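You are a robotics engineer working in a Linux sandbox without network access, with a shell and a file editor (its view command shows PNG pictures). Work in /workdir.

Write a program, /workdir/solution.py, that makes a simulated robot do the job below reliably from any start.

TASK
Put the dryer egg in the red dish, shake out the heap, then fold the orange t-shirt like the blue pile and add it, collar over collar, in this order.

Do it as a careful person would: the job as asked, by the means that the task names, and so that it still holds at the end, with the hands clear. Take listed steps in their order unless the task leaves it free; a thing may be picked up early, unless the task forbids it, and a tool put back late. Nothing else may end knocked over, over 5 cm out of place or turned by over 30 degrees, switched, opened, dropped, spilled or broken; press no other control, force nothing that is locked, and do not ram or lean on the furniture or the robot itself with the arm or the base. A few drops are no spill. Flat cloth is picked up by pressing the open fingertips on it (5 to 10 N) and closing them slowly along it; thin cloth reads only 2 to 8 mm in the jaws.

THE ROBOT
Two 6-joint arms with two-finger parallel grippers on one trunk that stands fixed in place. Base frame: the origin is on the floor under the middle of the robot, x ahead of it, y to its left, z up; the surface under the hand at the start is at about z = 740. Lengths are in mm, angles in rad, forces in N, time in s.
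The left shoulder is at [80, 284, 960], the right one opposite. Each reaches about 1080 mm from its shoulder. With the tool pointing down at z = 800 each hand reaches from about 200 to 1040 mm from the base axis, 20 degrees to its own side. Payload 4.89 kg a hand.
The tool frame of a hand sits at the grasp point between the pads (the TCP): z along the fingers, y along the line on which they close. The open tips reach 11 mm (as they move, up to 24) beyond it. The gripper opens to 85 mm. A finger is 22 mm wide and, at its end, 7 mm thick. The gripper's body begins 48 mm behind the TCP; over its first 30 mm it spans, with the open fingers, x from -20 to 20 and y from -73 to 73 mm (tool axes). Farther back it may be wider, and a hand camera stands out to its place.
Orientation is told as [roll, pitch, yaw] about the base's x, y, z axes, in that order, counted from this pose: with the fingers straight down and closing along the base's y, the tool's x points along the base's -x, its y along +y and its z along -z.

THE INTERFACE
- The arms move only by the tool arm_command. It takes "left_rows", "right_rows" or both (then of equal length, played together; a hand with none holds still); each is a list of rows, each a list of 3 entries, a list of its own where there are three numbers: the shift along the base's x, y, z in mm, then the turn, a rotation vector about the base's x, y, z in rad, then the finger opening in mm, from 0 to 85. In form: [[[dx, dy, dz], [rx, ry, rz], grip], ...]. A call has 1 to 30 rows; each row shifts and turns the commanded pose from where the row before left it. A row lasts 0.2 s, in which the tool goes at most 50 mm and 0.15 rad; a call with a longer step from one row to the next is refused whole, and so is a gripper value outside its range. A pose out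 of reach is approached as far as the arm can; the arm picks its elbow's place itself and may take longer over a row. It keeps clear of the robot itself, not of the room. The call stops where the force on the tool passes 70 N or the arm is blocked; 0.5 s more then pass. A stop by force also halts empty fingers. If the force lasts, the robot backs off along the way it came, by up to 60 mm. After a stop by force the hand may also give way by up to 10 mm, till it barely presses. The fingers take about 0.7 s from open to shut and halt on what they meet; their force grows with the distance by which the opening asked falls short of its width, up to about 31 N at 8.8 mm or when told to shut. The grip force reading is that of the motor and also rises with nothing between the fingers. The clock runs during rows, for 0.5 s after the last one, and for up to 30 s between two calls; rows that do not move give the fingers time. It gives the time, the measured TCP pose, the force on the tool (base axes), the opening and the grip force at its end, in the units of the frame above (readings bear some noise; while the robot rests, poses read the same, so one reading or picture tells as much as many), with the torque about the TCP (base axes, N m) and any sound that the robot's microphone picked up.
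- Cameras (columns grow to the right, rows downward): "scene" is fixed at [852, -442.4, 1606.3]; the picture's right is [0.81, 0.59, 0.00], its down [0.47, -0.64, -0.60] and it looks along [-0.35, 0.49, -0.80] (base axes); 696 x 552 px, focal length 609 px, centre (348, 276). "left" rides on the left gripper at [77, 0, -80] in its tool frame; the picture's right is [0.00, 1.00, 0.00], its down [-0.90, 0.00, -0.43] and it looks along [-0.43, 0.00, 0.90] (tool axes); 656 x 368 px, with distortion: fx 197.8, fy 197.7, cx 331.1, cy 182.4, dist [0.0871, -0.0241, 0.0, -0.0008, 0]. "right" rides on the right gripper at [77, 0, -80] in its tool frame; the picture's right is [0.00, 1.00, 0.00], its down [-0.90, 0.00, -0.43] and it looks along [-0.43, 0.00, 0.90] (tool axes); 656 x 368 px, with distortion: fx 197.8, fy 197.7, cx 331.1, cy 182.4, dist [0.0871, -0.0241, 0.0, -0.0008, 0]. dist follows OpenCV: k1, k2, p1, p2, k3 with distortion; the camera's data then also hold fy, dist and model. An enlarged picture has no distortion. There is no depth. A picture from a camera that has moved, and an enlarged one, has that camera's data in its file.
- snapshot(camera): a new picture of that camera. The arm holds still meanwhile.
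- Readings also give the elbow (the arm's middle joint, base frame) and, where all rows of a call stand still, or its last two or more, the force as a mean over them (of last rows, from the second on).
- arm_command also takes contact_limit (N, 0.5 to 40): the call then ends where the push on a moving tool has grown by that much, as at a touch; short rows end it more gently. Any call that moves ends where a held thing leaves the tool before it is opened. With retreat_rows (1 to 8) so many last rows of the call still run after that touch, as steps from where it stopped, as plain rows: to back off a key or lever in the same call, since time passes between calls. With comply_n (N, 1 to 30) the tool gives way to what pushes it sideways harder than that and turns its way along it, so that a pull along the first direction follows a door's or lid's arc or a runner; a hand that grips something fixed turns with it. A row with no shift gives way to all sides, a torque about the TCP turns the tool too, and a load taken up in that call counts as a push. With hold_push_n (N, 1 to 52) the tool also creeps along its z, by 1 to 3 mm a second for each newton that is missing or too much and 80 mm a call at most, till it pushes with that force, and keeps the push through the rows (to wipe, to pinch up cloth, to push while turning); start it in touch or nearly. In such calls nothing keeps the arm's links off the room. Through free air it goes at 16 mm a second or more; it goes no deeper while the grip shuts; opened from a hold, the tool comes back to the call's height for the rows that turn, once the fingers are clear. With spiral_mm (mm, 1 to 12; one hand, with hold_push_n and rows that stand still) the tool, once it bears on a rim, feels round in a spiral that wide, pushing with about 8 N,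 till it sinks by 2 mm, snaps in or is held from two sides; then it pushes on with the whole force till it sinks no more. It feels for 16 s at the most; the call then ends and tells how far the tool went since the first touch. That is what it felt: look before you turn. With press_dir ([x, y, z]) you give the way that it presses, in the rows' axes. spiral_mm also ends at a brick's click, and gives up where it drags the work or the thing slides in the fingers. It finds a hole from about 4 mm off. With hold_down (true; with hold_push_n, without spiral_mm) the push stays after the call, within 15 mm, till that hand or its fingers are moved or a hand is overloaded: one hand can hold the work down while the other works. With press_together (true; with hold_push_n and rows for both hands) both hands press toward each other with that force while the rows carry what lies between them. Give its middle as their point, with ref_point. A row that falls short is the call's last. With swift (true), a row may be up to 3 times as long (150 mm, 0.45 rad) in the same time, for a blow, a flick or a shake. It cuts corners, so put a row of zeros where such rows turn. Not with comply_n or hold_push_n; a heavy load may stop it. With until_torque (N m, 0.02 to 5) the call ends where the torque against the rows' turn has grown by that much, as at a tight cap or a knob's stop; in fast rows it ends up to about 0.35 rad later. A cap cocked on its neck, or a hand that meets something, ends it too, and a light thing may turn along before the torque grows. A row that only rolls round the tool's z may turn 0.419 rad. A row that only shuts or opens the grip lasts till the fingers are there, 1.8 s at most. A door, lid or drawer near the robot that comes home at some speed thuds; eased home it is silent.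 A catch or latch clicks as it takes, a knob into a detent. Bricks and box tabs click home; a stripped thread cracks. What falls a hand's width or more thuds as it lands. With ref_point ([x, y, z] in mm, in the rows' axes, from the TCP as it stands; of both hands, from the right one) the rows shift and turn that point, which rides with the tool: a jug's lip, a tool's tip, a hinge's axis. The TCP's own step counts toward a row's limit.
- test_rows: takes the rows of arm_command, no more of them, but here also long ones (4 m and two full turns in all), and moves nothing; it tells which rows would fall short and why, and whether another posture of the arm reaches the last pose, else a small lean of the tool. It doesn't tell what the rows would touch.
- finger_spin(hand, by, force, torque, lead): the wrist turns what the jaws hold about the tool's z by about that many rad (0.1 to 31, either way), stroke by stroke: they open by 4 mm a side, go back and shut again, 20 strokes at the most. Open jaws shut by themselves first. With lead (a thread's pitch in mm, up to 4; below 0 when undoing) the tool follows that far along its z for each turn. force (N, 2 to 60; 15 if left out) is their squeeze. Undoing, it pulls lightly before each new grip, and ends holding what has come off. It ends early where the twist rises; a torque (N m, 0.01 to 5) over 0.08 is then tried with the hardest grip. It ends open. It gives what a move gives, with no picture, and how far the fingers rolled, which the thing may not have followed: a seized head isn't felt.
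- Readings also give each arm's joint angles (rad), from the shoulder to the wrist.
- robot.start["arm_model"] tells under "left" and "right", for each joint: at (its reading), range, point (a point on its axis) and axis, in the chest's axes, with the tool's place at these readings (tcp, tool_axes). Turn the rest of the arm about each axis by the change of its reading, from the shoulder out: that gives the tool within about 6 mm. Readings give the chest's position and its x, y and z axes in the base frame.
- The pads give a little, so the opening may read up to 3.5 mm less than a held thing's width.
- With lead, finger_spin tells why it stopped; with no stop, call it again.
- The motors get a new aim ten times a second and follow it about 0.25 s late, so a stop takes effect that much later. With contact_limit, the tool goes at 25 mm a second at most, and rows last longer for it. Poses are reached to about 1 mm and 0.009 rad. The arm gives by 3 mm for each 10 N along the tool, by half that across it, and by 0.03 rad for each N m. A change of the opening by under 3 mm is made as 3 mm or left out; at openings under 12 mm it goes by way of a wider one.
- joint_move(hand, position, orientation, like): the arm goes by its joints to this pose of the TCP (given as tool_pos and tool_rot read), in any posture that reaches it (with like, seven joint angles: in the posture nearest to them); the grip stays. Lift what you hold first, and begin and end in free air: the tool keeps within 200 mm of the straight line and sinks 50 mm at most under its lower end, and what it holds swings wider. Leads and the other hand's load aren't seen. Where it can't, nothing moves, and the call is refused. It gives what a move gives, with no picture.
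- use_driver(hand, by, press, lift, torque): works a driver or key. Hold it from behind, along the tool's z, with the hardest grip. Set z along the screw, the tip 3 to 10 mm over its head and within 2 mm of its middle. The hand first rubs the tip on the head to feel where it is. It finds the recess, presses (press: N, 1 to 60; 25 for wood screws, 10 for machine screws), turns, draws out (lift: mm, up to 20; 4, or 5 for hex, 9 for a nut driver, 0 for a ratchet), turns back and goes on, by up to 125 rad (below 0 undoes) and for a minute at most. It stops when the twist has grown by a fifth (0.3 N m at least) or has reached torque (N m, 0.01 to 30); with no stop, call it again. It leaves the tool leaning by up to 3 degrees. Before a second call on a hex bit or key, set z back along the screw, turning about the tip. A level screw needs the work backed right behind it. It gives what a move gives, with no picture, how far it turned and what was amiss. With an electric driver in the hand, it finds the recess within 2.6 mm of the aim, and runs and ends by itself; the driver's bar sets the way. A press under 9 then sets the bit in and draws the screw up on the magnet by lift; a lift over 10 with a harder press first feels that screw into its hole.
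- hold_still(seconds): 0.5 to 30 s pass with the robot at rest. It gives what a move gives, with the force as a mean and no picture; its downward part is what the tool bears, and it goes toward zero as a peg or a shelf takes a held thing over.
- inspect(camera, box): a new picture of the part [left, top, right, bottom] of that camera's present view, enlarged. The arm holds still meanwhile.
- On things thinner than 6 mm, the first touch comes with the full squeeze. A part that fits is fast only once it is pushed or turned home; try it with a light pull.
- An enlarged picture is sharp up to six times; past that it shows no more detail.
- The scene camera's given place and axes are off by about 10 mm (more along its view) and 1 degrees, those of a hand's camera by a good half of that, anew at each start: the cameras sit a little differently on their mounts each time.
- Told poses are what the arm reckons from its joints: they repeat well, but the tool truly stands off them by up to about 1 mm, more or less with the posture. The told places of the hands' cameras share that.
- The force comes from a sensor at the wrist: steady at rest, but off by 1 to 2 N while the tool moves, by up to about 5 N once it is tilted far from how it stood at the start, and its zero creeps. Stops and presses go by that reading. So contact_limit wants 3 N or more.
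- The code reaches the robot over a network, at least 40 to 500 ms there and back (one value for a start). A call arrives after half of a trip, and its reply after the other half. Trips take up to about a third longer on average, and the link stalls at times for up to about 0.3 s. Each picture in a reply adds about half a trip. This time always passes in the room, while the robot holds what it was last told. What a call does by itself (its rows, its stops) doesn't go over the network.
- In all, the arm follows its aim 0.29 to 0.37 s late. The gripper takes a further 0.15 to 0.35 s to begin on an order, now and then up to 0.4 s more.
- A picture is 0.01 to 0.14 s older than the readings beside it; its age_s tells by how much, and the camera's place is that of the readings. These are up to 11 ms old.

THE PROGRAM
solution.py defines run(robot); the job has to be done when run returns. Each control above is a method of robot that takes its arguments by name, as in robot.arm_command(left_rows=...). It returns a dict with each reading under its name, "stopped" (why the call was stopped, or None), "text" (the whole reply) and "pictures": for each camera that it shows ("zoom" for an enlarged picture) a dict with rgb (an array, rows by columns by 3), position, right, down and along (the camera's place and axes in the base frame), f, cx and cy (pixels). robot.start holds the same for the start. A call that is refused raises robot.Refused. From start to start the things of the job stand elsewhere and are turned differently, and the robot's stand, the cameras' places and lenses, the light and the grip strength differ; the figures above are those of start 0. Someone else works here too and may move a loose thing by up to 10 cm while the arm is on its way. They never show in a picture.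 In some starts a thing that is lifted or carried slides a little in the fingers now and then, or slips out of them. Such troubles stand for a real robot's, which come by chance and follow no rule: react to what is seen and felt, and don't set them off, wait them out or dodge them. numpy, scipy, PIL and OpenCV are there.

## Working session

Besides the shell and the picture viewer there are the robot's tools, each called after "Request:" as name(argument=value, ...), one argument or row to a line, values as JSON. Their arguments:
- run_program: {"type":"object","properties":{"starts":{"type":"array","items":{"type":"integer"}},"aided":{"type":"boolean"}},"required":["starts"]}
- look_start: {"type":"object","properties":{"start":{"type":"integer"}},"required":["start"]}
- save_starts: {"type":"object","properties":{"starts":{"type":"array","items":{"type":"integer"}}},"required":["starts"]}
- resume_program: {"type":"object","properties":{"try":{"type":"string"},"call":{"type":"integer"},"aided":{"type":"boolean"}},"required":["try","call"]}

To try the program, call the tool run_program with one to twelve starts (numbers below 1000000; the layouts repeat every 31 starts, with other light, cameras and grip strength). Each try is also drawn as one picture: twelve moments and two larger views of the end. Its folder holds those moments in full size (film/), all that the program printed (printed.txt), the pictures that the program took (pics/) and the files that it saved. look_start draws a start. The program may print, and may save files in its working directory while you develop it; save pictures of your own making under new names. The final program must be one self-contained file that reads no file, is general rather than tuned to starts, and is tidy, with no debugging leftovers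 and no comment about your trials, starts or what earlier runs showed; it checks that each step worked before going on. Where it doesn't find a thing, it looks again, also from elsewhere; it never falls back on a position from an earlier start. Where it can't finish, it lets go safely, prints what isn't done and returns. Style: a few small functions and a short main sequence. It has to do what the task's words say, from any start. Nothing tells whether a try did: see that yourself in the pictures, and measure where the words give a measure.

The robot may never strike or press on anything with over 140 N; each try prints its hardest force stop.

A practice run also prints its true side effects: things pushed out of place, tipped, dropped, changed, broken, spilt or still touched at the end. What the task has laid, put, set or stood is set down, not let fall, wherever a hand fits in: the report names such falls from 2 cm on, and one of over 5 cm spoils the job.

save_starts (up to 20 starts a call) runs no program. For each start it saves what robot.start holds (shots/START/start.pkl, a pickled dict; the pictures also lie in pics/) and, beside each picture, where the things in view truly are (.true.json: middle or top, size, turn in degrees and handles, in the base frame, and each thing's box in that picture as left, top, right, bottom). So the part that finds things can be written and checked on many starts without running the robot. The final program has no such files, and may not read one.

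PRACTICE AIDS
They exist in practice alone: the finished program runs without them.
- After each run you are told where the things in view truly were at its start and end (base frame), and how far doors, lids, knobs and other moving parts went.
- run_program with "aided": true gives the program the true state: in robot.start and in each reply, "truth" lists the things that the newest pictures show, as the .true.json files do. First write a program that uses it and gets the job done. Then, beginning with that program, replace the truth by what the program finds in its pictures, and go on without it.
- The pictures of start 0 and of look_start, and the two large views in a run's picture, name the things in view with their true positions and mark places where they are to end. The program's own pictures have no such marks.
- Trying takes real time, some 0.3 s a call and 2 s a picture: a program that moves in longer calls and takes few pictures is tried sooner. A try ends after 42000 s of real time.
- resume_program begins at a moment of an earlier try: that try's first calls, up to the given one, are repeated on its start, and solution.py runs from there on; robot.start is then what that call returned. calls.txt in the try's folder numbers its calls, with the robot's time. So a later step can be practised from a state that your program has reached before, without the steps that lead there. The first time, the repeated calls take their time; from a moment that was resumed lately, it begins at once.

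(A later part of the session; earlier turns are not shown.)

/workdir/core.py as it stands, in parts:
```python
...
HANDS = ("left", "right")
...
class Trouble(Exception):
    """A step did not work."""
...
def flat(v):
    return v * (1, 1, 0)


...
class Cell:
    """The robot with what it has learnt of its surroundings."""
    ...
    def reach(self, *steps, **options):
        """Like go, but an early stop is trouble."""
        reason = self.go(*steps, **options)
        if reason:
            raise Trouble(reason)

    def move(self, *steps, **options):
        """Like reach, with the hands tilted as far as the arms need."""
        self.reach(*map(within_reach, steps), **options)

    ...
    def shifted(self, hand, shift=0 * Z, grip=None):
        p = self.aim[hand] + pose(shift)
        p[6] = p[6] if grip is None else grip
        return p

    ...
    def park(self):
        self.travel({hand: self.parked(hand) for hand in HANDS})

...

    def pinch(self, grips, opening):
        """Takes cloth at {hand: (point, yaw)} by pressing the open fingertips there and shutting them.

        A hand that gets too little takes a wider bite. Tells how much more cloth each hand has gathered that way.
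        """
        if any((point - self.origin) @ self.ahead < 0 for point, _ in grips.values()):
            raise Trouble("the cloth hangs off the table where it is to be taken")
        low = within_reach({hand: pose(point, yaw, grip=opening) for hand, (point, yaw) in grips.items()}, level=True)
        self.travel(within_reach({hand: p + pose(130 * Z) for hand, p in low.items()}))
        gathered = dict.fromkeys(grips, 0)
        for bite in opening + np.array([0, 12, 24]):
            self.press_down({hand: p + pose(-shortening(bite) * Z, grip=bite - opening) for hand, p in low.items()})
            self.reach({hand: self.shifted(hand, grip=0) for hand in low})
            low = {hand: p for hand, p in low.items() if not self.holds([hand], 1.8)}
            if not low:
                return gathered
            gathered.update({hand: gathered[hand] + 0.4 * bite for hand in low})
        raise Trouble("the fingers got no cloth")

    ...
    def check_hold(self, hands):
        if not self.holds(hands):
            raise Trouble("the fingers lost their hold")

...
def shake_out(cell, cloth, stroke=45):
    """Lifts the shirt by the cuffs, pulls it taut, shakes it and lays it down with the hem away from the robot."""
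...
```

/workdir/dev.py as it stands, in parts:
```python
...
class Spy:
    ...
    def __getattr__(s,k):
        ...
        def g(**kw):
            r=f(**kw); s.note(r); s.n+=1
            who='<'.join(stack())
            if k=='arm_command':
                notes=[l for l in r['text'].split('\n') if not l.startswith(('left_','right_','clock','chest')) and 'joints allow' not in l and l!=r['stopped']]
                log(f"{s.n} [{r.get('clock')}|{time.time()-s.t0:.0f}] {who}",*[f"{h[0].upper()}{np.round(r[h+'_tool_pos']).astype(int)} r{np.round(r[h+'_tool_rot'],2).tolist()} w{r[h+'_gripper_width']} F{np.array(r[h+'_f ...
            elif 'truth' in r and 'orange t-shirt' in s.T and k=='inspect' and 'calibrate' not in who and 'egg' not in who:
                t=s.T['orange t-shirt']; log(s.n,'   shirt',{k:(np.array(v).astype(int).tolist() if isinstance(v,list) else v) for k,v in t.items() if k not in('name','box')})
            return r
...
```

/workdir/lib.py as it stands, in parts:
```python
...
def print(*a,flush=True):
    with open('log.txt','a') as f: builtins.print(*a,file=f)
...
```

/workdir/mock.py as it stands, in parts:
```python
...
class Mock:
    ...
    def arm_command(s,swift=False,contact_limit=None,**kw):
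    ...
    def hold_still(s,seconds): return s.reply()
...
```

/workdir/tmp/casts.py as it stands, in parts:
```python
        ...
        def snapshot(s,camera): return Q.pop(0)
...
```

View /workdir/tmp/v.png

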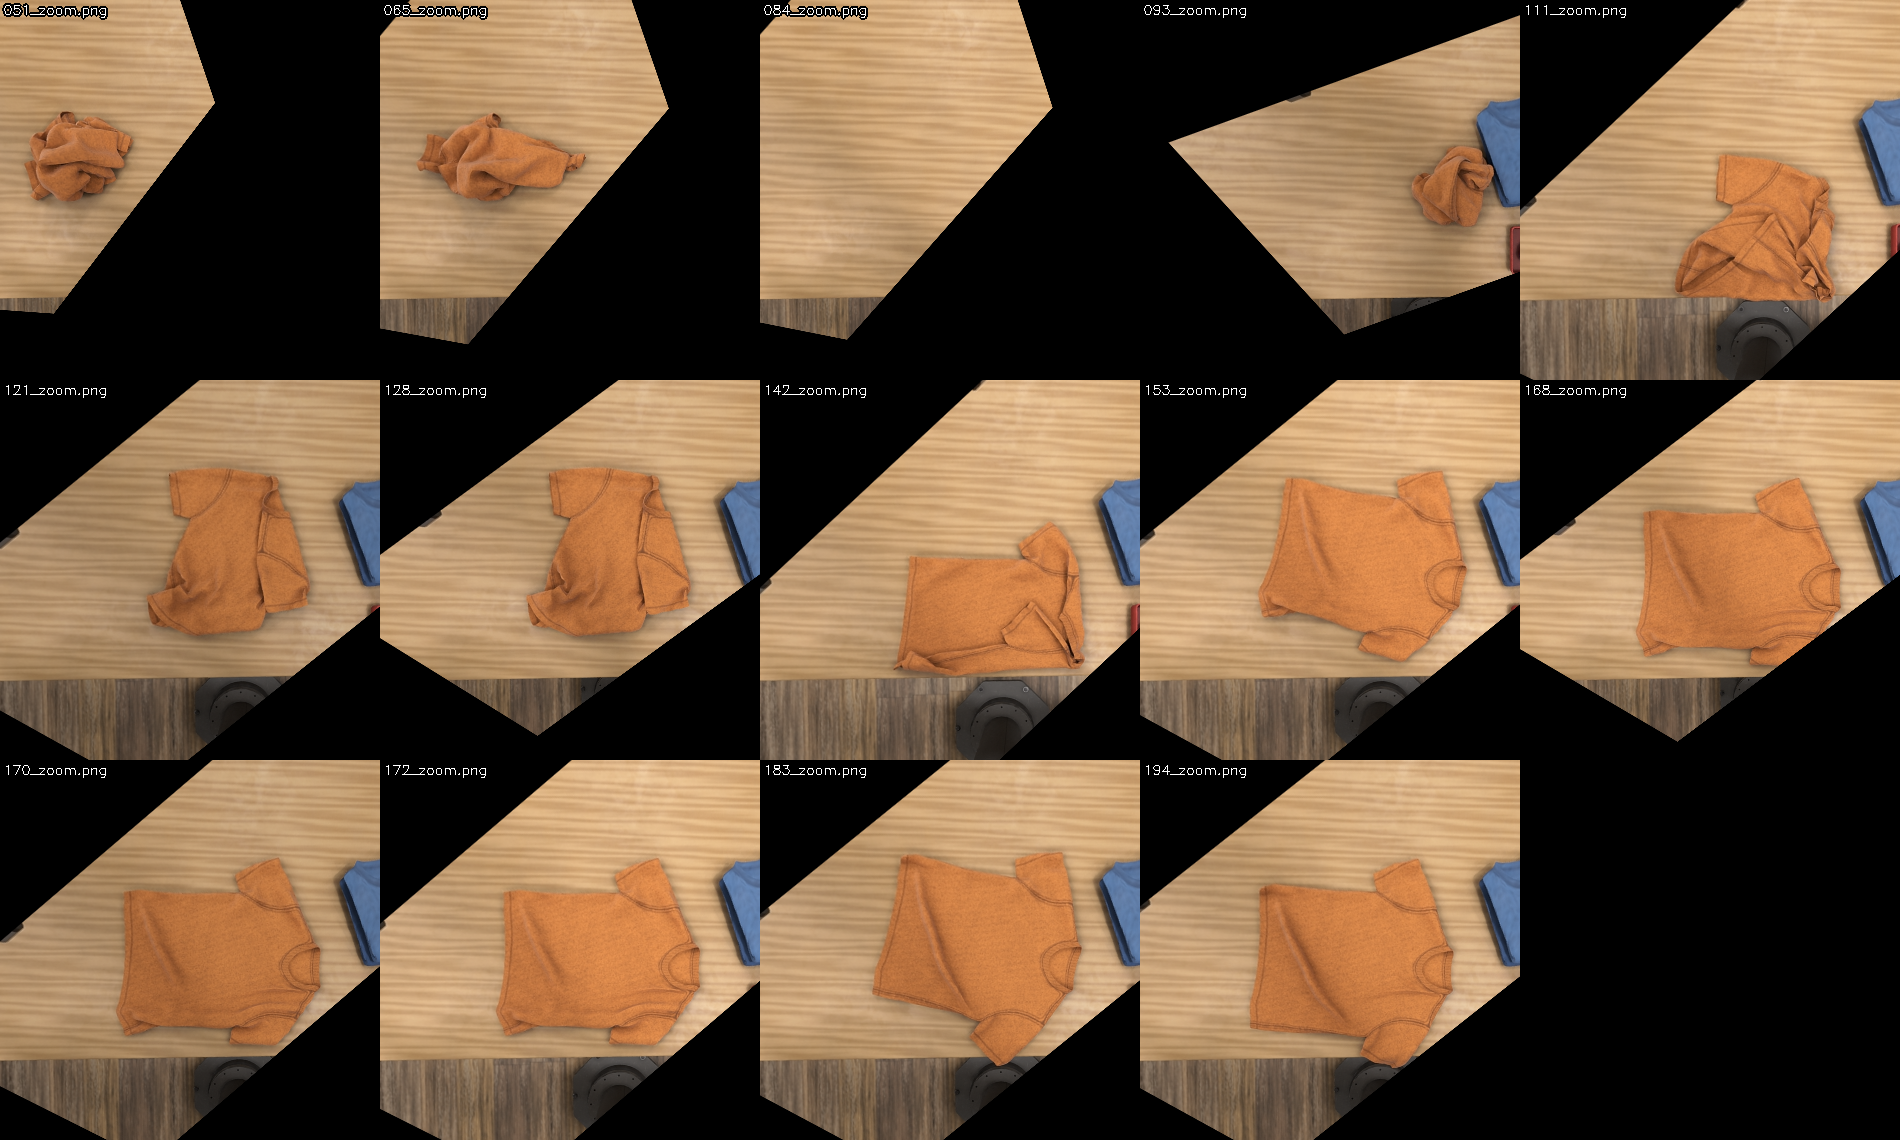

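```bash
cd /workdir && cat > solution.py <<'E'
import cv2
def run(robot):
    print(robot.start['text'][:1200])
    for cam in('left','right','scene'): robot.snapshot(camera=cam)
E
```

```text
(no output)
```

Request:
resume_program(
  try="079_start604",
  call=56,
)

```text
start 604: the program ran to its end; ended at 115 s after 3 calls; force stops 0; side effects: child tee is still touched; picture: runs/080_start604/film.png
truly, at the start (base frame, mm): dryer egg middle [484.0, -159.0, 761.0], turned -177.0 degrees; egg dish top [453.0, -368.0, 745.0], turned -91.0 degrees; orange t-shirt middle [650.0, 326.0, 770.0], its own corners (two of the hem, then the upper outer ends) [[616.0, 323.0, 748.0], [639.0, 310.0, 741.0], [685.0, 228.0, 741.0], [648.0, 430.0, 742.0]], the middle of its top edge [696.0, 332.0, 742.0], 21% lying open; folded blue t-shirt middle [673.0, -361.0, 771.0], turned -73.0 degrees; folded blue t-shirt middle [671.0, -353.0, 750.0], turned -76.0 degrees; red dish middle [453.0, -368.0, 755.0], turned -91.0 degrees
truly, at the end (base frame, mm): dryer egg middle [450.0, -363.0, 766.0], turned -147.0 degrees; egg dish top [453.0, -368.0, 745.0], turned -91.0 degrees; orange t-shirt middle [644.0, 233.0, 765.0], its own corners (two of the hem, then the upper outer ends) [[621.0, 278.0, 744.0], [641.0, 240.0, 741.0], [645.0, 68.0, 750.0], [689.0, 366.0, 740.0]], the middle of its top edge [699.0, 256.0, 742.0], 26% lying open; folded blue t-shirt middle [671.0, -353.0, 750.0], turned -76.0 degrees; folded blue t-shirt middle [673.0, -361.0, 771.0], turned -73.0 degrees
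clock: 113.8
left_tool_pos: [682.7, 383.9, 766.4]
left_tool_rot: [0.002, -0.002, -1.536]
left_force: [-0.1, -1.6, 8.9]
left_mean force: [-0.15, -1.17, 8.26]
left_moment: [0.04, -0.01, 0.03]
left_gripper_width: 5.1
left_finger_force: 3.8
left_joint angles: [-0.161, 0.632, 0.0, 1.791, 2.424, 1.567, -1.695]
left_elbow: [309.1, 453.1, 1302.8]
right_tool_pos: [644.5, 63.0, 764.2]
right_tool_rot: [-0.002, 0.0, 1.602]
right_force: [-2.2, -0.3, 9.8]
right_mean force: [-2.03, -0.42, 9.33]
right_moment: [-0.04, 0.08, -0.02]
right_gripper_width: 5.1
right_finger_force: 20.0
right_joint angles: [0.513, 0.876, 0.0, 1.311, 2.187, 1.571, -1.089]
right_elbow: [340.9, -253.9, 1232.0]
left joints allow a turn about the tool's z of: [1.222, -4.712]
right joints allow a turn about the tool's z of: [4.014, -1.92]
chest position: [-0.4, -0.2, 960.1]
chest axes: [[1.0, 0.0, 0.0004], [0.0, 1.0, 0.0002], [-0.0004, -0.0002, 1.0]]
```

Request:
resume_program(
  try="079_start604",
  call=57,
)

```text
start 604: the program ran to its end; ended at 119 s after 3 calls; force stops 0; side effects: child tee is still touched; picture: runs/081_start604/film.png
truly, at the start (base frame, mm): dryer egg middle [484.0, -159.0, 761.0], turned -177.0 degrees; egg dish top [453.0, -368.0, 745.0], turned -91.0 degrees; orange t-shirt middle [650.0, 326.0, 770.0], its own corners (two of the hem, then the upper outer ends) [[616.0, 323.0, 748.0], [639.0, 310.0, 741.0], [685.0, 228.0, 741.0], [648.0, 430.0, 742.0]], the middle of its top edge [696.0, 332.0, 742.0], 21% lying open; folded blue t-shirt middle [673.0, -361.0, 771.0], turned -73.0 degrees; folded blue t-shirt middle [671.0, -353.0, 750.0], turned -76.0 degrees; red dish middle [453.0, -368.0, 755.0], turned -91.0 degrees
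truly, at the end (base frame, mm): dryer egg middle [450.0, -363.0, 766.0], turned -147.0 degrees; egg dish top [453.0, -368.0, 745.0], turned -91.0 degrees; orange t-shirt middle [579.0, -18.0, 995.0], its own corners (two of the hem, then the upper outer ends) [[569.0, 79.0, 781.0], [578.0, -185.0, 877.0], [582.0, -172.0, 1103.0], [581.0, 166.0, 1084.0]], the middle of its top edge [604.0, -1.0, 945.0], 18% lying open; folded blue t-shirt middle [673.0, -361.0, 771.0], turned -73.0 degrees; folded blue t-shirt middle [671.0, -353.0, 750.0], turned -76.0 degrees; red dish middle [453.0, -368.0, 755.0], turned -91.0 degrees
clock: 117.6
left_tool_pos: [580.5, 183.4, 1117.9]
left_tool_rot: [-0.003, 0.002, -1.56]
left_force: [-0.1, -0.5, -0.4]
left_moment: [0.07, -0.03, 0.02]
left_gripper_width: 4.3
left_finger_force: 2.2
left_joint angles: [0.19, 0.154, 0.0, 1.466, 1.616, 1.573, -1.37]
left_elbow: [123.2, 400.9, 1380.0]
right_tool_pos: [581.0, -177.5, 1117.5]
right_tool_rot: [-0.005, 0.002, 1.572]
right_force: [0.2, 0.5, 0.2]
right_moment: [-0.05, 0.05, -0.02]
right_gripper_width: 5.1
right_finger_force: 19.4
right_joint angles: [0.202, 0.157, 0.0, 1.466, 1.628, 1.574, -1.372]
right_elbow: [122.9, -400.0, 1380.0]
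left joints allow a turn about the tool's z of: [1.571, -4.363]
right joints allow a turn about the tool's z of: [4.363, -1.571]
chest position: [0.0, -0.1, 960.1]
chest axes: [[1.0, 0.0, 0.0], [0.0, 1.0, 0.0], [0.0, 0.0, 1.0]]
```

```bash
cd /workdir && cp core.py solution.py && python - <<'E'
import cv2,glob,numpy as np
rows=[]
for r in sorted(glob.glob('/workdir/runs/08[01]_start604')):
    rows.append(np.hstack([cv2.resize(cv2.imread(sorted(glob.glob(r+f'/pics/*_{c}.png'))[-1]),(656,400)) for c in('left','right','scene')]))
cv2.imwrite('/workdir/tmp/v.png',np.vstack(rows))
E
```

```text
(no output)
```

View /workdir/tmp/v.png

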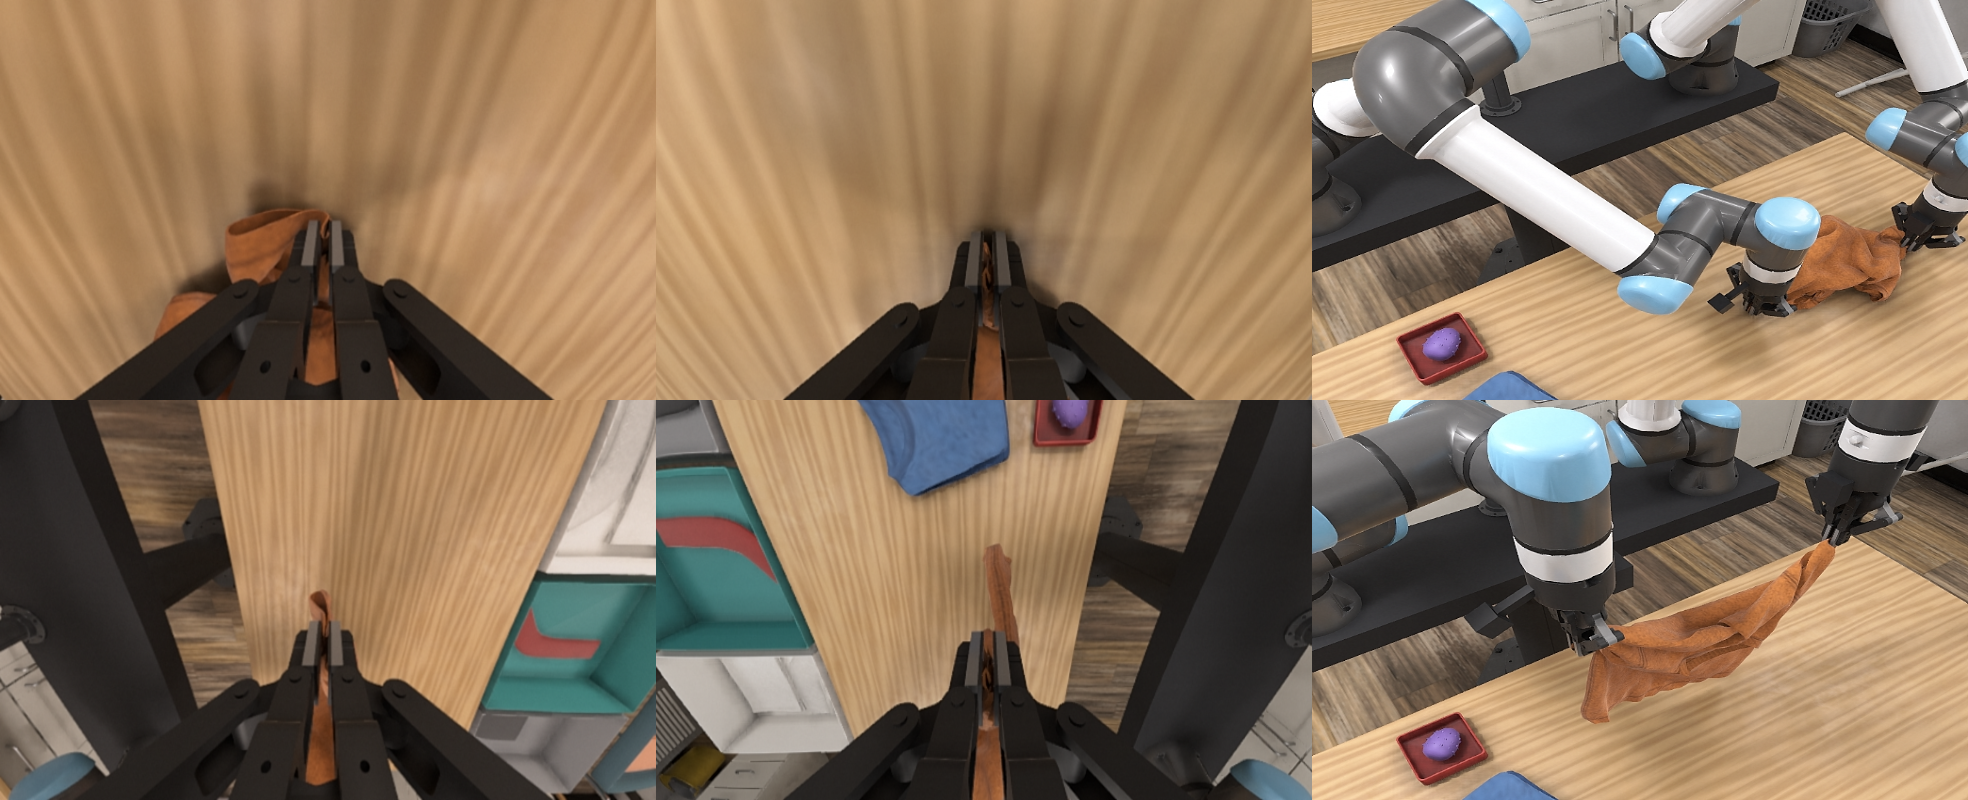

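```bash
cd /workdir && cat > solution.py <<'E'
def show(t,r): print(t,r.get('clock'),[(r[h+'_gripper_width'],r[h+'_finger_force'],r[h+'_force'][2],r[h+'_tool_pos'][2]) for h in('left','right')],r.get('stopped'),[l for l in r['text'].split('\n') if not l.startswith(('left','right','clock','chest'))])
def run(robot):
    show('start',robot.start)
    row=lambda dz,g:[[0,0,dz],[0,0,0],g]
    both=lambda rows: robot.arm_command(left_rows=rows,right_rows=rows)
    show('still',robot.hold_still(seconds=1))
    show('shut again',both([row(0,0)]))
    show('up 4',both([row(4,0)]))
    show('shut again',both([row(0,0)]))
    show('still',robot.hold_still(seconds=1))
    show('left 5',robot.arm_command(left_rows=[row(0,5)]))
    show('left 0',robot.arm_command(left_rows=[row(0,0)]))
    show('up 30',both([row(30,0)]))
    show('still',robot.hold_still(seconds=1))
E
python - <<'E'
import glob,re,numpy as np
# duration of the shutting call of the shake-out pinch in other tries
for r in sorted(glob.glob('/workdir/runs/079_*')):
    L=[l.split() for l in open(r+'/calls.txt') if re.match(r'\d+ ',l)]
    k=[i for i,l in enumerate(L) if l[3]=='inspect'][14]
    t=np.array([float(l[1]) for l in L[k:k+10]]); print(r[-3:],np.diff(t).round(1))
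E
```

```text
588 [5.2 1.5 2.9 1.1 3.  2.9 3.1 3.5 3.7]
589 [4.8 2.4 1.4 1.2 1.2 1.7 4.1 3.7 3.6]
602 [4.7 2.7 1.7 1.4 1.6 3.1 3.3 3.2 4.1]
603 [2.9 1.3 1.9 2.8 3.  3.2 3.3 3.7 2.4]
604 [ 4.4  2.4  1.3  1.1  5.9  3.8  3.5 14.4  2.8]
605 [4.9 2.5 1.4 1.2 6.  4.  3.5 4.5 3.9]
606 [4.3 2.4 2.1 1.2 3.1 3.4 3.2 3.5 3.9]
607 [3.7 1.6 1.2 2.  1.2 2.8 3.4 3.3 3.4]
608 [3.  1.4 1.9 1.6 0.9 5.8 3.1 3.3 3.4]
609 [4.2 2.4 1.3 1.1 1.1 1.7 3.1 3.5 3.5]
652 [3.8 1.4 1.9 0.9 1.6 2.4 3.2 3.4 3.6]
683 [4.5 1.4 1.1 1.  3.  2.4 3.2 3.4 3.6]
```

Request:
resume_program(
  try="079_start604",
  call=56,
)

```text
start 604: the program ran to its end; ended at 127 s after 9 calls; force stops 0; side effects: child tee is still touched; picture: runs/082_start604/film.png
truly, at the start (base frame, mm): dryer egg middle [484.0, -159.0, 761.0], turned -177.0 degrees; egg dish top [453.0, -368.0, 745.0], turned -91.0 degrees; orange t-shirt middle [650.0, 326.0, 770.0], its own corners (two of the hem, then the upper outer ends) [[616.0, 323.0, 748.0], [639.0, 310.0, 741.0], [685.0, 228.0, 741.0], [648.0, 430.0, 742.0]], the middle of its top edge [696.0, 332.0, 742.0], 21% lying open; folded blue t-shirt middle [673.0, -361.0, 771.0], turned -73.0 degrees; folded blue t-shirt middle [671.0, -353.0, 750.0], turned -76.0 degrees; red dish middle [453.0, -368.0, 755.0], turned -91.0 degrees
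truly, at the end (base frame, mm): dryer egg middle [450.0, -363.0, 766.0], turned -147.0 degrees; egg dish top [453.0, -368.0, 745.0], turned -91.0 degrees; orange t-shirt middle [645.0, 233.0, 770.0], its own corners (two of the hem, then the upper outer ends) [[621.0, 278.0, 744.0], [641.0, 240.0, 741.0], [645.0, 68.0, 781.0], [684.0, 366.0, 766.0]], the middle of its top edge [699.0, 256.0, 742.0], 25% lying open; folded blue t-shirt middle [671.0, -353.0, 750.0], turned -76.0 degrees; folded blue t-shirt middle [673.0, -361.0, 771.0], turned -73.0 degrees
start 113.8 [(5.1, 3.8, 8.9, 766.4), (5.1, 20.0, 9.8, 764.2)] None []
still 115.6 [(5.1, 3.8, 8.7, 766.4), (5.1, 19.7, 9.7, 764.2)] None []
shut again 116.7 [(5.1, 3.6, 8.9, 766.4), (5.1, 19.8, 9.8, 764.2)] None []
up 4 117.8 [(4.3, 2.4, 1.4, 767.0), (5.1, 20.0, 1.6, 764.2)] None []
shut again 118.9 [(4.3, 2.0, 1.3, 767.0), (5.1, 19.6, 1.3, 764.2)] None []
still 120.7 [(4.3, 2.2, 1.0, 767.0), (5.1, 20.1, 1.2, 764.3)] None []
left 5 122.4 [(5.7, 0.5, 0.6, 767.3), (5.1, 19.9, 1.4, 764.3)] None []
left 0 123.9 [(3.5, 20.0, 1.4, 767.0), (5.1, 19.4, 1.3, 764.3)] None []
up 30 125.0 [(3.2, 20.0, -0.8, 796.8), (5.1, 19.9, 0.1, 795.4)] None []
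still 126.8 [(3.2, 19.7, -0.3, 797.1), (5.1, 19.3, 0.1, 795.2)] None []
```

```bash
cd /workdir && cp core.py solution.py
```

```text
(no output)
```

```bash
cd /workdir && sed -n 111,124p runs/068_start598/calls.txt | tr '\n' ';'; echo; grep -n -A12 inspect runs/062_start500/calls.txt | sed -n '/^1[01][0-9]/p' | tr '\n' ';'; echo; sed -n 118,135p runs/079_start604/calls.txt | tr '\n' ';'; cat > solution.py <<'E'
def run(robot):
    r=robot.start; print(r.get('clock'),[(r[h+'_gripper_width'],r[h+'_finger_force'],r[h+'_force'][2],r[h+'_tool_pos'][2]) for h in('left','right')],r.get('stopped'))
E
```

```text
111 222.5 s arm_command;112 226.3 s arm_command;113 226.5 s inspect;114 228.0 s arm_command;115 228.3 s inspect;116 232.2 s arm_command;117 233.6 s arm_command;118 234.8 s arm_command;119 240.7 s arm_command;120 242.2 s arm_command;121 243.2 s arm_command;122 244.8 s arm_command;123 246.1 s arm_command;124 248.1 s arm_command;
100-100 204.5 s arm_command;101:101 204.8 s inspect;102-102 206.5 s arm_command;103:103 206.8 s inspect;104-104 212.2 s arm_command;105-105 213.7 s arm_command;106-106 215.0 s arm_command;107-107 216.2 s arm_command;108-108 218.1 s arm_command;109-109 220.5 s arm_command;110-110 222.7 s arm_command;111-111 224.4 s arm_command;112-112 225.8 s arm_command;113-113 230.0 s arm_command;114:114 230.3 s inspect;115-115 232.0 s arm_command;116:116 232.3 s inspect;117-117 236.4 s arm_command;118-118 237.9 s arm_command;119-119 239.2 s arm_command;
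118 268.5 s arm_command;119 275.5 s arm_command;120 277.8 s arm_command;121 279.1 s arm_command;122 283.0 s arm_command;123 283.3 s inspect;124 287.7 s arm_command;125 290.1 s arm_command;126 291.4 s arm_command;127 292.7 s arm_command;128 295.5 s arm_command;129 299.0 s arm_command;130 300.3 s arm_command;131 301.4 s arm_command;132 302.7 s arm_command;133 303.9 s arm_command;134 305.3 s arm_command;135 308.6 s arm_command;
```

Request:
resume_program(
  try="068_start598",
  call=119,
)

```text
start 598: the program ran to its end; ended at 241 s after 0 calls; force stops 0; side effects: child tee is still touched; picture: runs/083_start598/film.png
truly, at the start (base frame, mm): dryer egg middle [553.0, -192.0, 761.0], turned 171.0 degrees; egg dish top [540.0, -390.0, 745.0], turned -98.0 degrees; orange t-shirt middle [675.0, 221.0, 770.0], its own corners (two of the hem, then the upper outer ends) [[642.0, 215.0, 748.0], [666.0, 204.0, 741.0], [720.0, 128.0, 741.0], [662.0, 324.0, 742.0]], the middle of its top edge [720.0, 232.0, 742.0], 22% lying open; red dish middle [540.0, -390.0, 755.0], turned -98.0 degrees; folded blue t-shirt middle [749.0, -407.0, 771.0], turned -93.0 degrees; folded blue t-shirt middle [748.0, -407.0, 750.0], turned -96.0 degrees
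truly, at the end (base frame, mm): dryer egg middle [528.0, -387.0, 766.0], turned -157.0 degrees; egg dish top [540.0, -390.0, 745.0], turned -98.0 degrees; orange t-shirt middle [665.0, 9.0, 747.0], its own corners (two of the hem, then the upper outer ends) [[886.0, 29.0, 754.0], [878.0, 7.0, 753.0], [550.0, 67.0, 769.0], [563.0, -35.0, 759.0]], the middle of its top edge [483.0, 11.0, 751.0], 48% lying open; red dish middle [540.0, -390.0, 755.0], turned -98.0 degrees; folded blue t-shirt middle [748.0, -407.0, 750.0], turned -96.0 degrees; folded blue t-shirt middle [749.0, -407.0, 771.0], turned -93.0 degrees
240.7 [(6.0, 5.7, 12.0, 768.1), (3.9, 42.5, 13.5, 767.4)] None
```

Request:
resume_program(
  try="062_start500",
  call=108,
)

```text
start 500: the program ran to its end; ended at 218 s after 0 calls; force stops 0; side effects: child tee is still touched; picture: runs/084_start500/film.png
truly, at the start (base frame, mm): dryer egg middle [304.0, -554.0, 761.0], turned 175.0 degrees; egg dish top [281.0, -708.0, 745.0], turned -93.0 degrees; orange t-shirt middle [483.0, -93.0, 770.0], its own corners (two of the hem, then the upper outer ends) [[451.0, -105.0, 748.0], [477.0, -112.0, 741.0], [542.0, -179.0, 741.0], [454.0, 6.0, 742.0]], the middle of its top edge [526.0, -76.0, 742.0], 22% lying open; red dish middle [281.0, -708.0, 755.0], turned -93.0 degrees; folded blue t-shirt middle [521.0, -727.0, 771.0], turned -109.0 degrees; folded blue t-shirt middle [519.0, -721.0, 750.0], turned -112.0 degrees
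truly, at the end (base frame, mm): dryer egg middle [272.0, -705.0, 766.0], turned -150.0 degrees; egg dish top [281.0, -708.0, 745.0], turned -93.0 degrees; orange t-shirt middle [433.0, -105.0, 746.0], its own corners (two of the hem, then the upper outer ends) [[649.0, -28.0, 762.0], [643.0, -208.0, 751.0], [321.0, -312.0, 756.0], [334.0, -120.0, 761.0]], the middle of its top edge [238.0, -75.0, 742.0], 74% lying open; red dish middle [281.0, -708.0, 755.0], turned -93.0 degrees
218.1 [(3.2, 21.5, 4.4, 766.4), (3.2, 21.9, 52.1, 765.4)] None
```

```bash
cd /workdir && cp core.py solution.py
```

```text
(no output)
```

```bash
cd /workdir && python - <<'E'
s=open('core.py').read()
def sub(a,b):
    global s
    assert s.count(a)==1,a; s=s.replace(a,b)
sub('''    def pinch(self, grips, opening):''','''    def squeeze(self, hands):
        """Shuts the fingers. Those that halt before they grip firmly are eased and shut again."""
        for _ in range(3):
            self.reach({hand: self.shifted(hand, grip=0) for hand in hands})
            hands = [hand for hand in hands if self.state[hand + "_finger_force"] < 10]
            if not hands:
                return
            self.reach({hand: self.shifted(hand, 3 * Z, self.state[hand + "_gripper_width"] + 1) for hand in hands})
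        raise Trouble("the fingers do not grip firmly")

    def pinch(self, grips, opening):''')
sub('''            self.reach({hand: self.shifted(hand, grip=0) for hand in low})
''','''            self.squeeze(low)
''')
open('core.py','w').write(s)
E
diff tmp/sol_079.py core.py; awk 'length>120' core.py | wc -l
sed -i "s/ w{r\[h+'_gripper_width'\]} / w{r[h+'_gripper_width']} g{r[h+'_finger_force']} /" dev.py; grep -c "_finger_force" dev.py
cat > tmp/driver_sq.py <<'E'
import sys,os; sys.path.insert(0,'/workdir')
import dev
from core import *
import core
def run(robot):
    S=int(os.getcwd().split('start')[-1]); spy=dev.Spy(robot); c=Cell(spy)
    for h in HANDS: c.aim[h][6]=0
    c.squeeze(HANDS)
    if S==604:
        c.origin=np.array([350.,3,0]); ends={h:flat(c.aim[h][:3]) for h in HANDS}; yaws={h:c.aim[h][3] for h in HANDS}
        c.pinch=lambda *a:None; le=iter(ends.values()); core.loose_end=lambda *a:next(le); core.longest=lambda *a:Y
        shake_out(c,None); c.park()
    else:
        c.move({h:c.shifted(h,12*Z-100*X) for h in HANDS},{h:c.shifted(h,100*Z-60*X) for h in HANDS},pace=30); c.check_hold(HANDS)
    print(open('log.txt').read())
E
cp tmp/driver_sq.py solution.py
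```

```text
458a459,468
>     def squeeze(self, hands):
>         """Shuts the fingers. Those that halt before they grip firmly are eased and shut again."""
>         for _ in range(3):
>             self.reach({hand: self.shifted(hand, grip=0) for hand in hands})
>             hands = [hand for hand in hands if self.state[hand + "_finger_force"] < 10]
>             if not hands:
>                 return
>             self.reach({hand: self.shifted(hand, 3 * Z, self.state[hand + "_gripper_width"] + 1) for hand in hands})
>         raise Trouble("the fingers do not grip firmly")
> 
471c481
<             self.reach({hand: self.shifted(hand, grip=0) for hand in low})
---
>             self.squeeze(low)
0
1
```

Request:
resume_program(
  try="079_start604",
  call=56,
)

```text
start 604: the program ran to its end; ended at 141 s after 10 calls; force stops 0; side effects: none; picture: runs/085_start604/film.png
truly, at the start (base frame, mm): dryer egg middle [484.0, -159.0, 761.0], turned -177.0 degrees; egg dish top [453.0, -368.0, 745.0], turned -91.0 degrees; orange t-shirt middle [650.0, 326.0, 770.0], its own corners (two of the hem, then the upper outer ends) [[616.0, 323.0, 748.0], [639.0, 310.0, 741.0], [685.0, 228.0, 741.0], [648.0, 430.0, 742.0]], the middle of its top edge [696.0, 332.0, 742.0], 21% lying open; folded blue t-shirt middle [673.0, -361.0, 771.0], turned -73.0 degrees; folded blue t-shirt middle [671.0, -353.0, 750.0], turned -76.0 degrees; red dish middle [453.0, -368.0, 755.0], turned -91.0 degrees
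truly, at the end (base frame, mm): dryer egg middle [450.0, -363.0, 766.0], turned -147.0 degrees; egg dish top [453.0, -368.0, 745.0], turned -91.0 degrees; orange t-shirt middle [459.0, -21.0, 746.0], its own corners (two of the hem, then the upper outer ends) [[659.0, 104.0, 746.0], [605.0, -196.0, 749.0], [379.0, -209.0, 750.0], [402.0, 198.0, 745.0]], the middle of its top edge [510.0, -4.0, 746.0], 62% lying open; red dish middle [453.0, -368.0, 755.0], turned -91.0 degrees
1 [114.9|13] squeeze L[683 384 766] r[0.0, -0.0, -1.54] w5.1 g3.8 F[ 0.1 -1.5  8.5] R[644  63 764] r[-0.0, 0.0, 1.6] w5.1 g19.7 F[-1.9 -0.4  9.8] 
2 [116.6|33] squeeze L[683 384 767] r[-0.0, 0.0, -1.54] w6.5 g0.1 F[-0.4  0.   3.2] 
3 [118.2|52] squeeze L[683 384 767] r[-0.0, 0.0, -1.54] w3.5 g19.5 F[ 0.  -0.4  2.5] 
4 [122.0|90] shake_out L[ 580  184 1115] r[0.0, 0.01, -1.57] w3.2 g19.6 F[-0.5 -0.1 -0.4] R[ 580 -176 1115] r[0.0, 0.0, 1.58] w5.1 g19.7 F[-0.3  0.6 -0.3] 
5 [125.1|120] shake_out L[ 580  230 1115] r[0.0, 0.01, -1.57] w3.5 g19.6 F[ 0.  -2.3  0. ] R[ 580 -222 1115] r[0.0, 0.0, 1.58] w5.1 g20.2 F[0.1 1.7 0.2] stopped in row 6 (left hand): the force on the tool changed by as much as was asked; the commanded pose now lies on the row's line, as far along as the tool got
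6 [129.4|159] shake_out L[ 580  217 1119] r[-0.0, 0.0, -1.58] w3.2 g19.4 F[-0.2 -1.  -0.2] R[ 580 -212 1119] r[0.0, 0.0, 1.57] w5.1 g19.8 F[0.4 0.1 0.7] 
7 [133.2|202] shake_out L[384 218 768] r[0.0, -0.0, -1.57] w3.5 g20.2 F[ 1.9 -1.1  7.8] R[ 383 -214  766] r[-0.0, 0.0, 1.57] w5.1 g19.9 F[0.9 1.2 1.3] 
8 [135.9|232] let_go<shake_out L[383 218 769] r[0.0, -0.0, -1.57] w45.6 g0.0 F[ 0.4 -0.2 -0.3] R[ 383 -214  766] r[-0.0, 0.0, 1.57] w45.1 g0.0 F[0.7 0.3 0.9] 
9 [137.3|250] let_go<shake_out L[383 219 836] r[0.0, 0.0, -1.57] w45.6 g0.0 F[-0.1 -0.6 -0.3] R[ 383 -214  837] r[-0.0, 0.0, 1.57] w45.1 g0.0 F[ 0.5 -0.1  0.3] 
10 [140.4|260] travel<park L[ 330  579 1064] r[0.0, -0.0, -0.8] w45.6 g0.0 F[ 0.  -0.4 -0.7] R[ 330 -581 1064] r[0.0, -0.0, 0.8] w45.1 g0.0 F[0.7 0.4 0.6]
```

Request:
resume_program(
  try="068_start598",
  call=119,
)

```text
start 598: the program ran to its end; ended at 255 s after 6 calls; force stops 0; side effects: child tee is still touched; picture: runs/086_start598/film.png
truly, at the start (base frame, mm): dryer egg middle [553.0, -192.0, 761.0], turned 171.0 degrees; egg dish top [540.0, -390.0, 745.0], turned -98.0 degrees; orange t-shirt middle [675.0, 221.0, 770.0], its own corners (two of the hem, then the upper outer ends) [[642.0, 215.0, 748.0], [666.0, 204.0, 741.0], [720.0, 128.0, 741.0], [662.0, 324.0, 742.0]], the middle of its top edge [720.0, 232.0, 742.0], 22% lying open; red dish middle [540.0, -390.0, 755.0], turned -98.0 degrees; folded blue t-shirt middle [749.0, -407.0, 771.0], turned -93.0 degrees; folded blue t-shirt middle [748.0, -407.0, 750.0], turned -96.0 degrees
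truly, at the end (base frame, mm): dryer egg middle [528.0, -387.0, 766.0], turned -157.0 degrees; egg dish top [540.0, -390.0, 745.0], turned -98.0 degrees; orange t-shirt middle [577.0, 9.0, 769.0], its own corners (two of the hem, then the upper outer ends) [[790.0, 24.0, 754.0], [782.0, 2.0, 753.0], [494.0, 66.0, 819.0], [493.0, -35.0, 800.0]], the middle of its top edge [426.0, 10.0, 845.0], 42% lying open; red dish middle [540.0, -390.0, 755.0], turned -98.0 degrees
1 [241.7|15] squeeze L[500  80 768] r[0.0, 0.0, -1.58] w6.0 g5.9 F[ 1.9  1.1 12.2] R[506 -60 767] r[-0.01, -0.0, 1.56] w3.9 g43.1 F[ 1.8 -2.2 13.7] 
2 [243.6|44] squeeze L[499  80 768] r[0.0, -0.0, -1.58] w5.2 g4.4 F[-0.2 -0.2  7.4] 
3 [249.4|128] squeeze L[499  81 768] r[0.0, -0.0, -1.58] w5.2 g4.6 F[ 0.1 -0.1  7.3] 
4 [251.1|158] squeeze L[498  81 769] r[-0.0, 0.0, -1.58] w6.8 g1.8 F[-0.2 -0.6  2.4] 
5 [252.5|180] squeeze L[498  81 769] r[-0.0, 0.0, -1.58] w2.1 g37.1 F[0.1 0.  3.5] 
6 [255.0|232]  L[438  81 869] r[-0.0, 0.0, -1.58] w2.1 g36.6 F[-0.1  0.2  0.2] R[444 -61 862] r[-0.0, 0.0, 1.56] w3.6 g43.2 F[ 0.1  0.3 -0.8]
```

```bash
cd /workdir && cp core.py solution.py
```

```text
(no output)
```

```bash
cd /workdir && cmp core.py solution.py && echo same && wc -l core.py && grep -n "def squeeze" -A 25 core.py
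```

```text
same
928 core.py
459:    def squeeze(self, hands):
460-        """Shuts the fingers. Those that halt before they grip firmly are eased and shut again."""
461-        for _ in range(3):
462-            self.reach({hand: self.shifted(hand, grip=0) for hand in hands})
463-            hands = [hand for hand in hands if self.state[hand + "_finger_force"] < 10]
464-            if not hands:
465-                return
466-            self.reach({hand: self.shifted(hand, 3 * Z, self.state[hand + "_gripper_width"] + 1) for hand in hands})
467-        raise Trouble("the fingers do not grip firmly")
468-
469-    def pinch(self, grips, opening):
470-        """Takes cloth at {hand: (point, yaw)} by pressing the open fingertips there and shutting them.
471-
472-        A hand that gets too little takes a wider bite. Tells how much more cloth each hand has gathered that way.
473-        """
474-        if any((point - self.origin) @ self.ahead < 0 for point, _ in grips.values()):
475-            raise Trouble("the cloth hangs off the table where it is to be taken")
476-        low = within_reach({hand: pose(point, yaw, grip=opening) for hand, (point, yaw) in grips.items()}, level=True)
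477-        self.travel(within_reach({hand: p + pose(130 * Z) for hand, p in low.items()}))
478-        gathered = dict.fromkeys(grips, 0)
479-        for bite in opening + np.array([0, 12, 24]):
480-            self.press_down({hand: p + pose(-shortening(bite) * Z, grip=bite - opening) for hand, p in low.items()})
481-            self.squeeze(low)
482-            low = {hand: p for hand, p in low.items() if not self.holds([hand], 1.8)}
483-            if not low:
484-                return gathered
```

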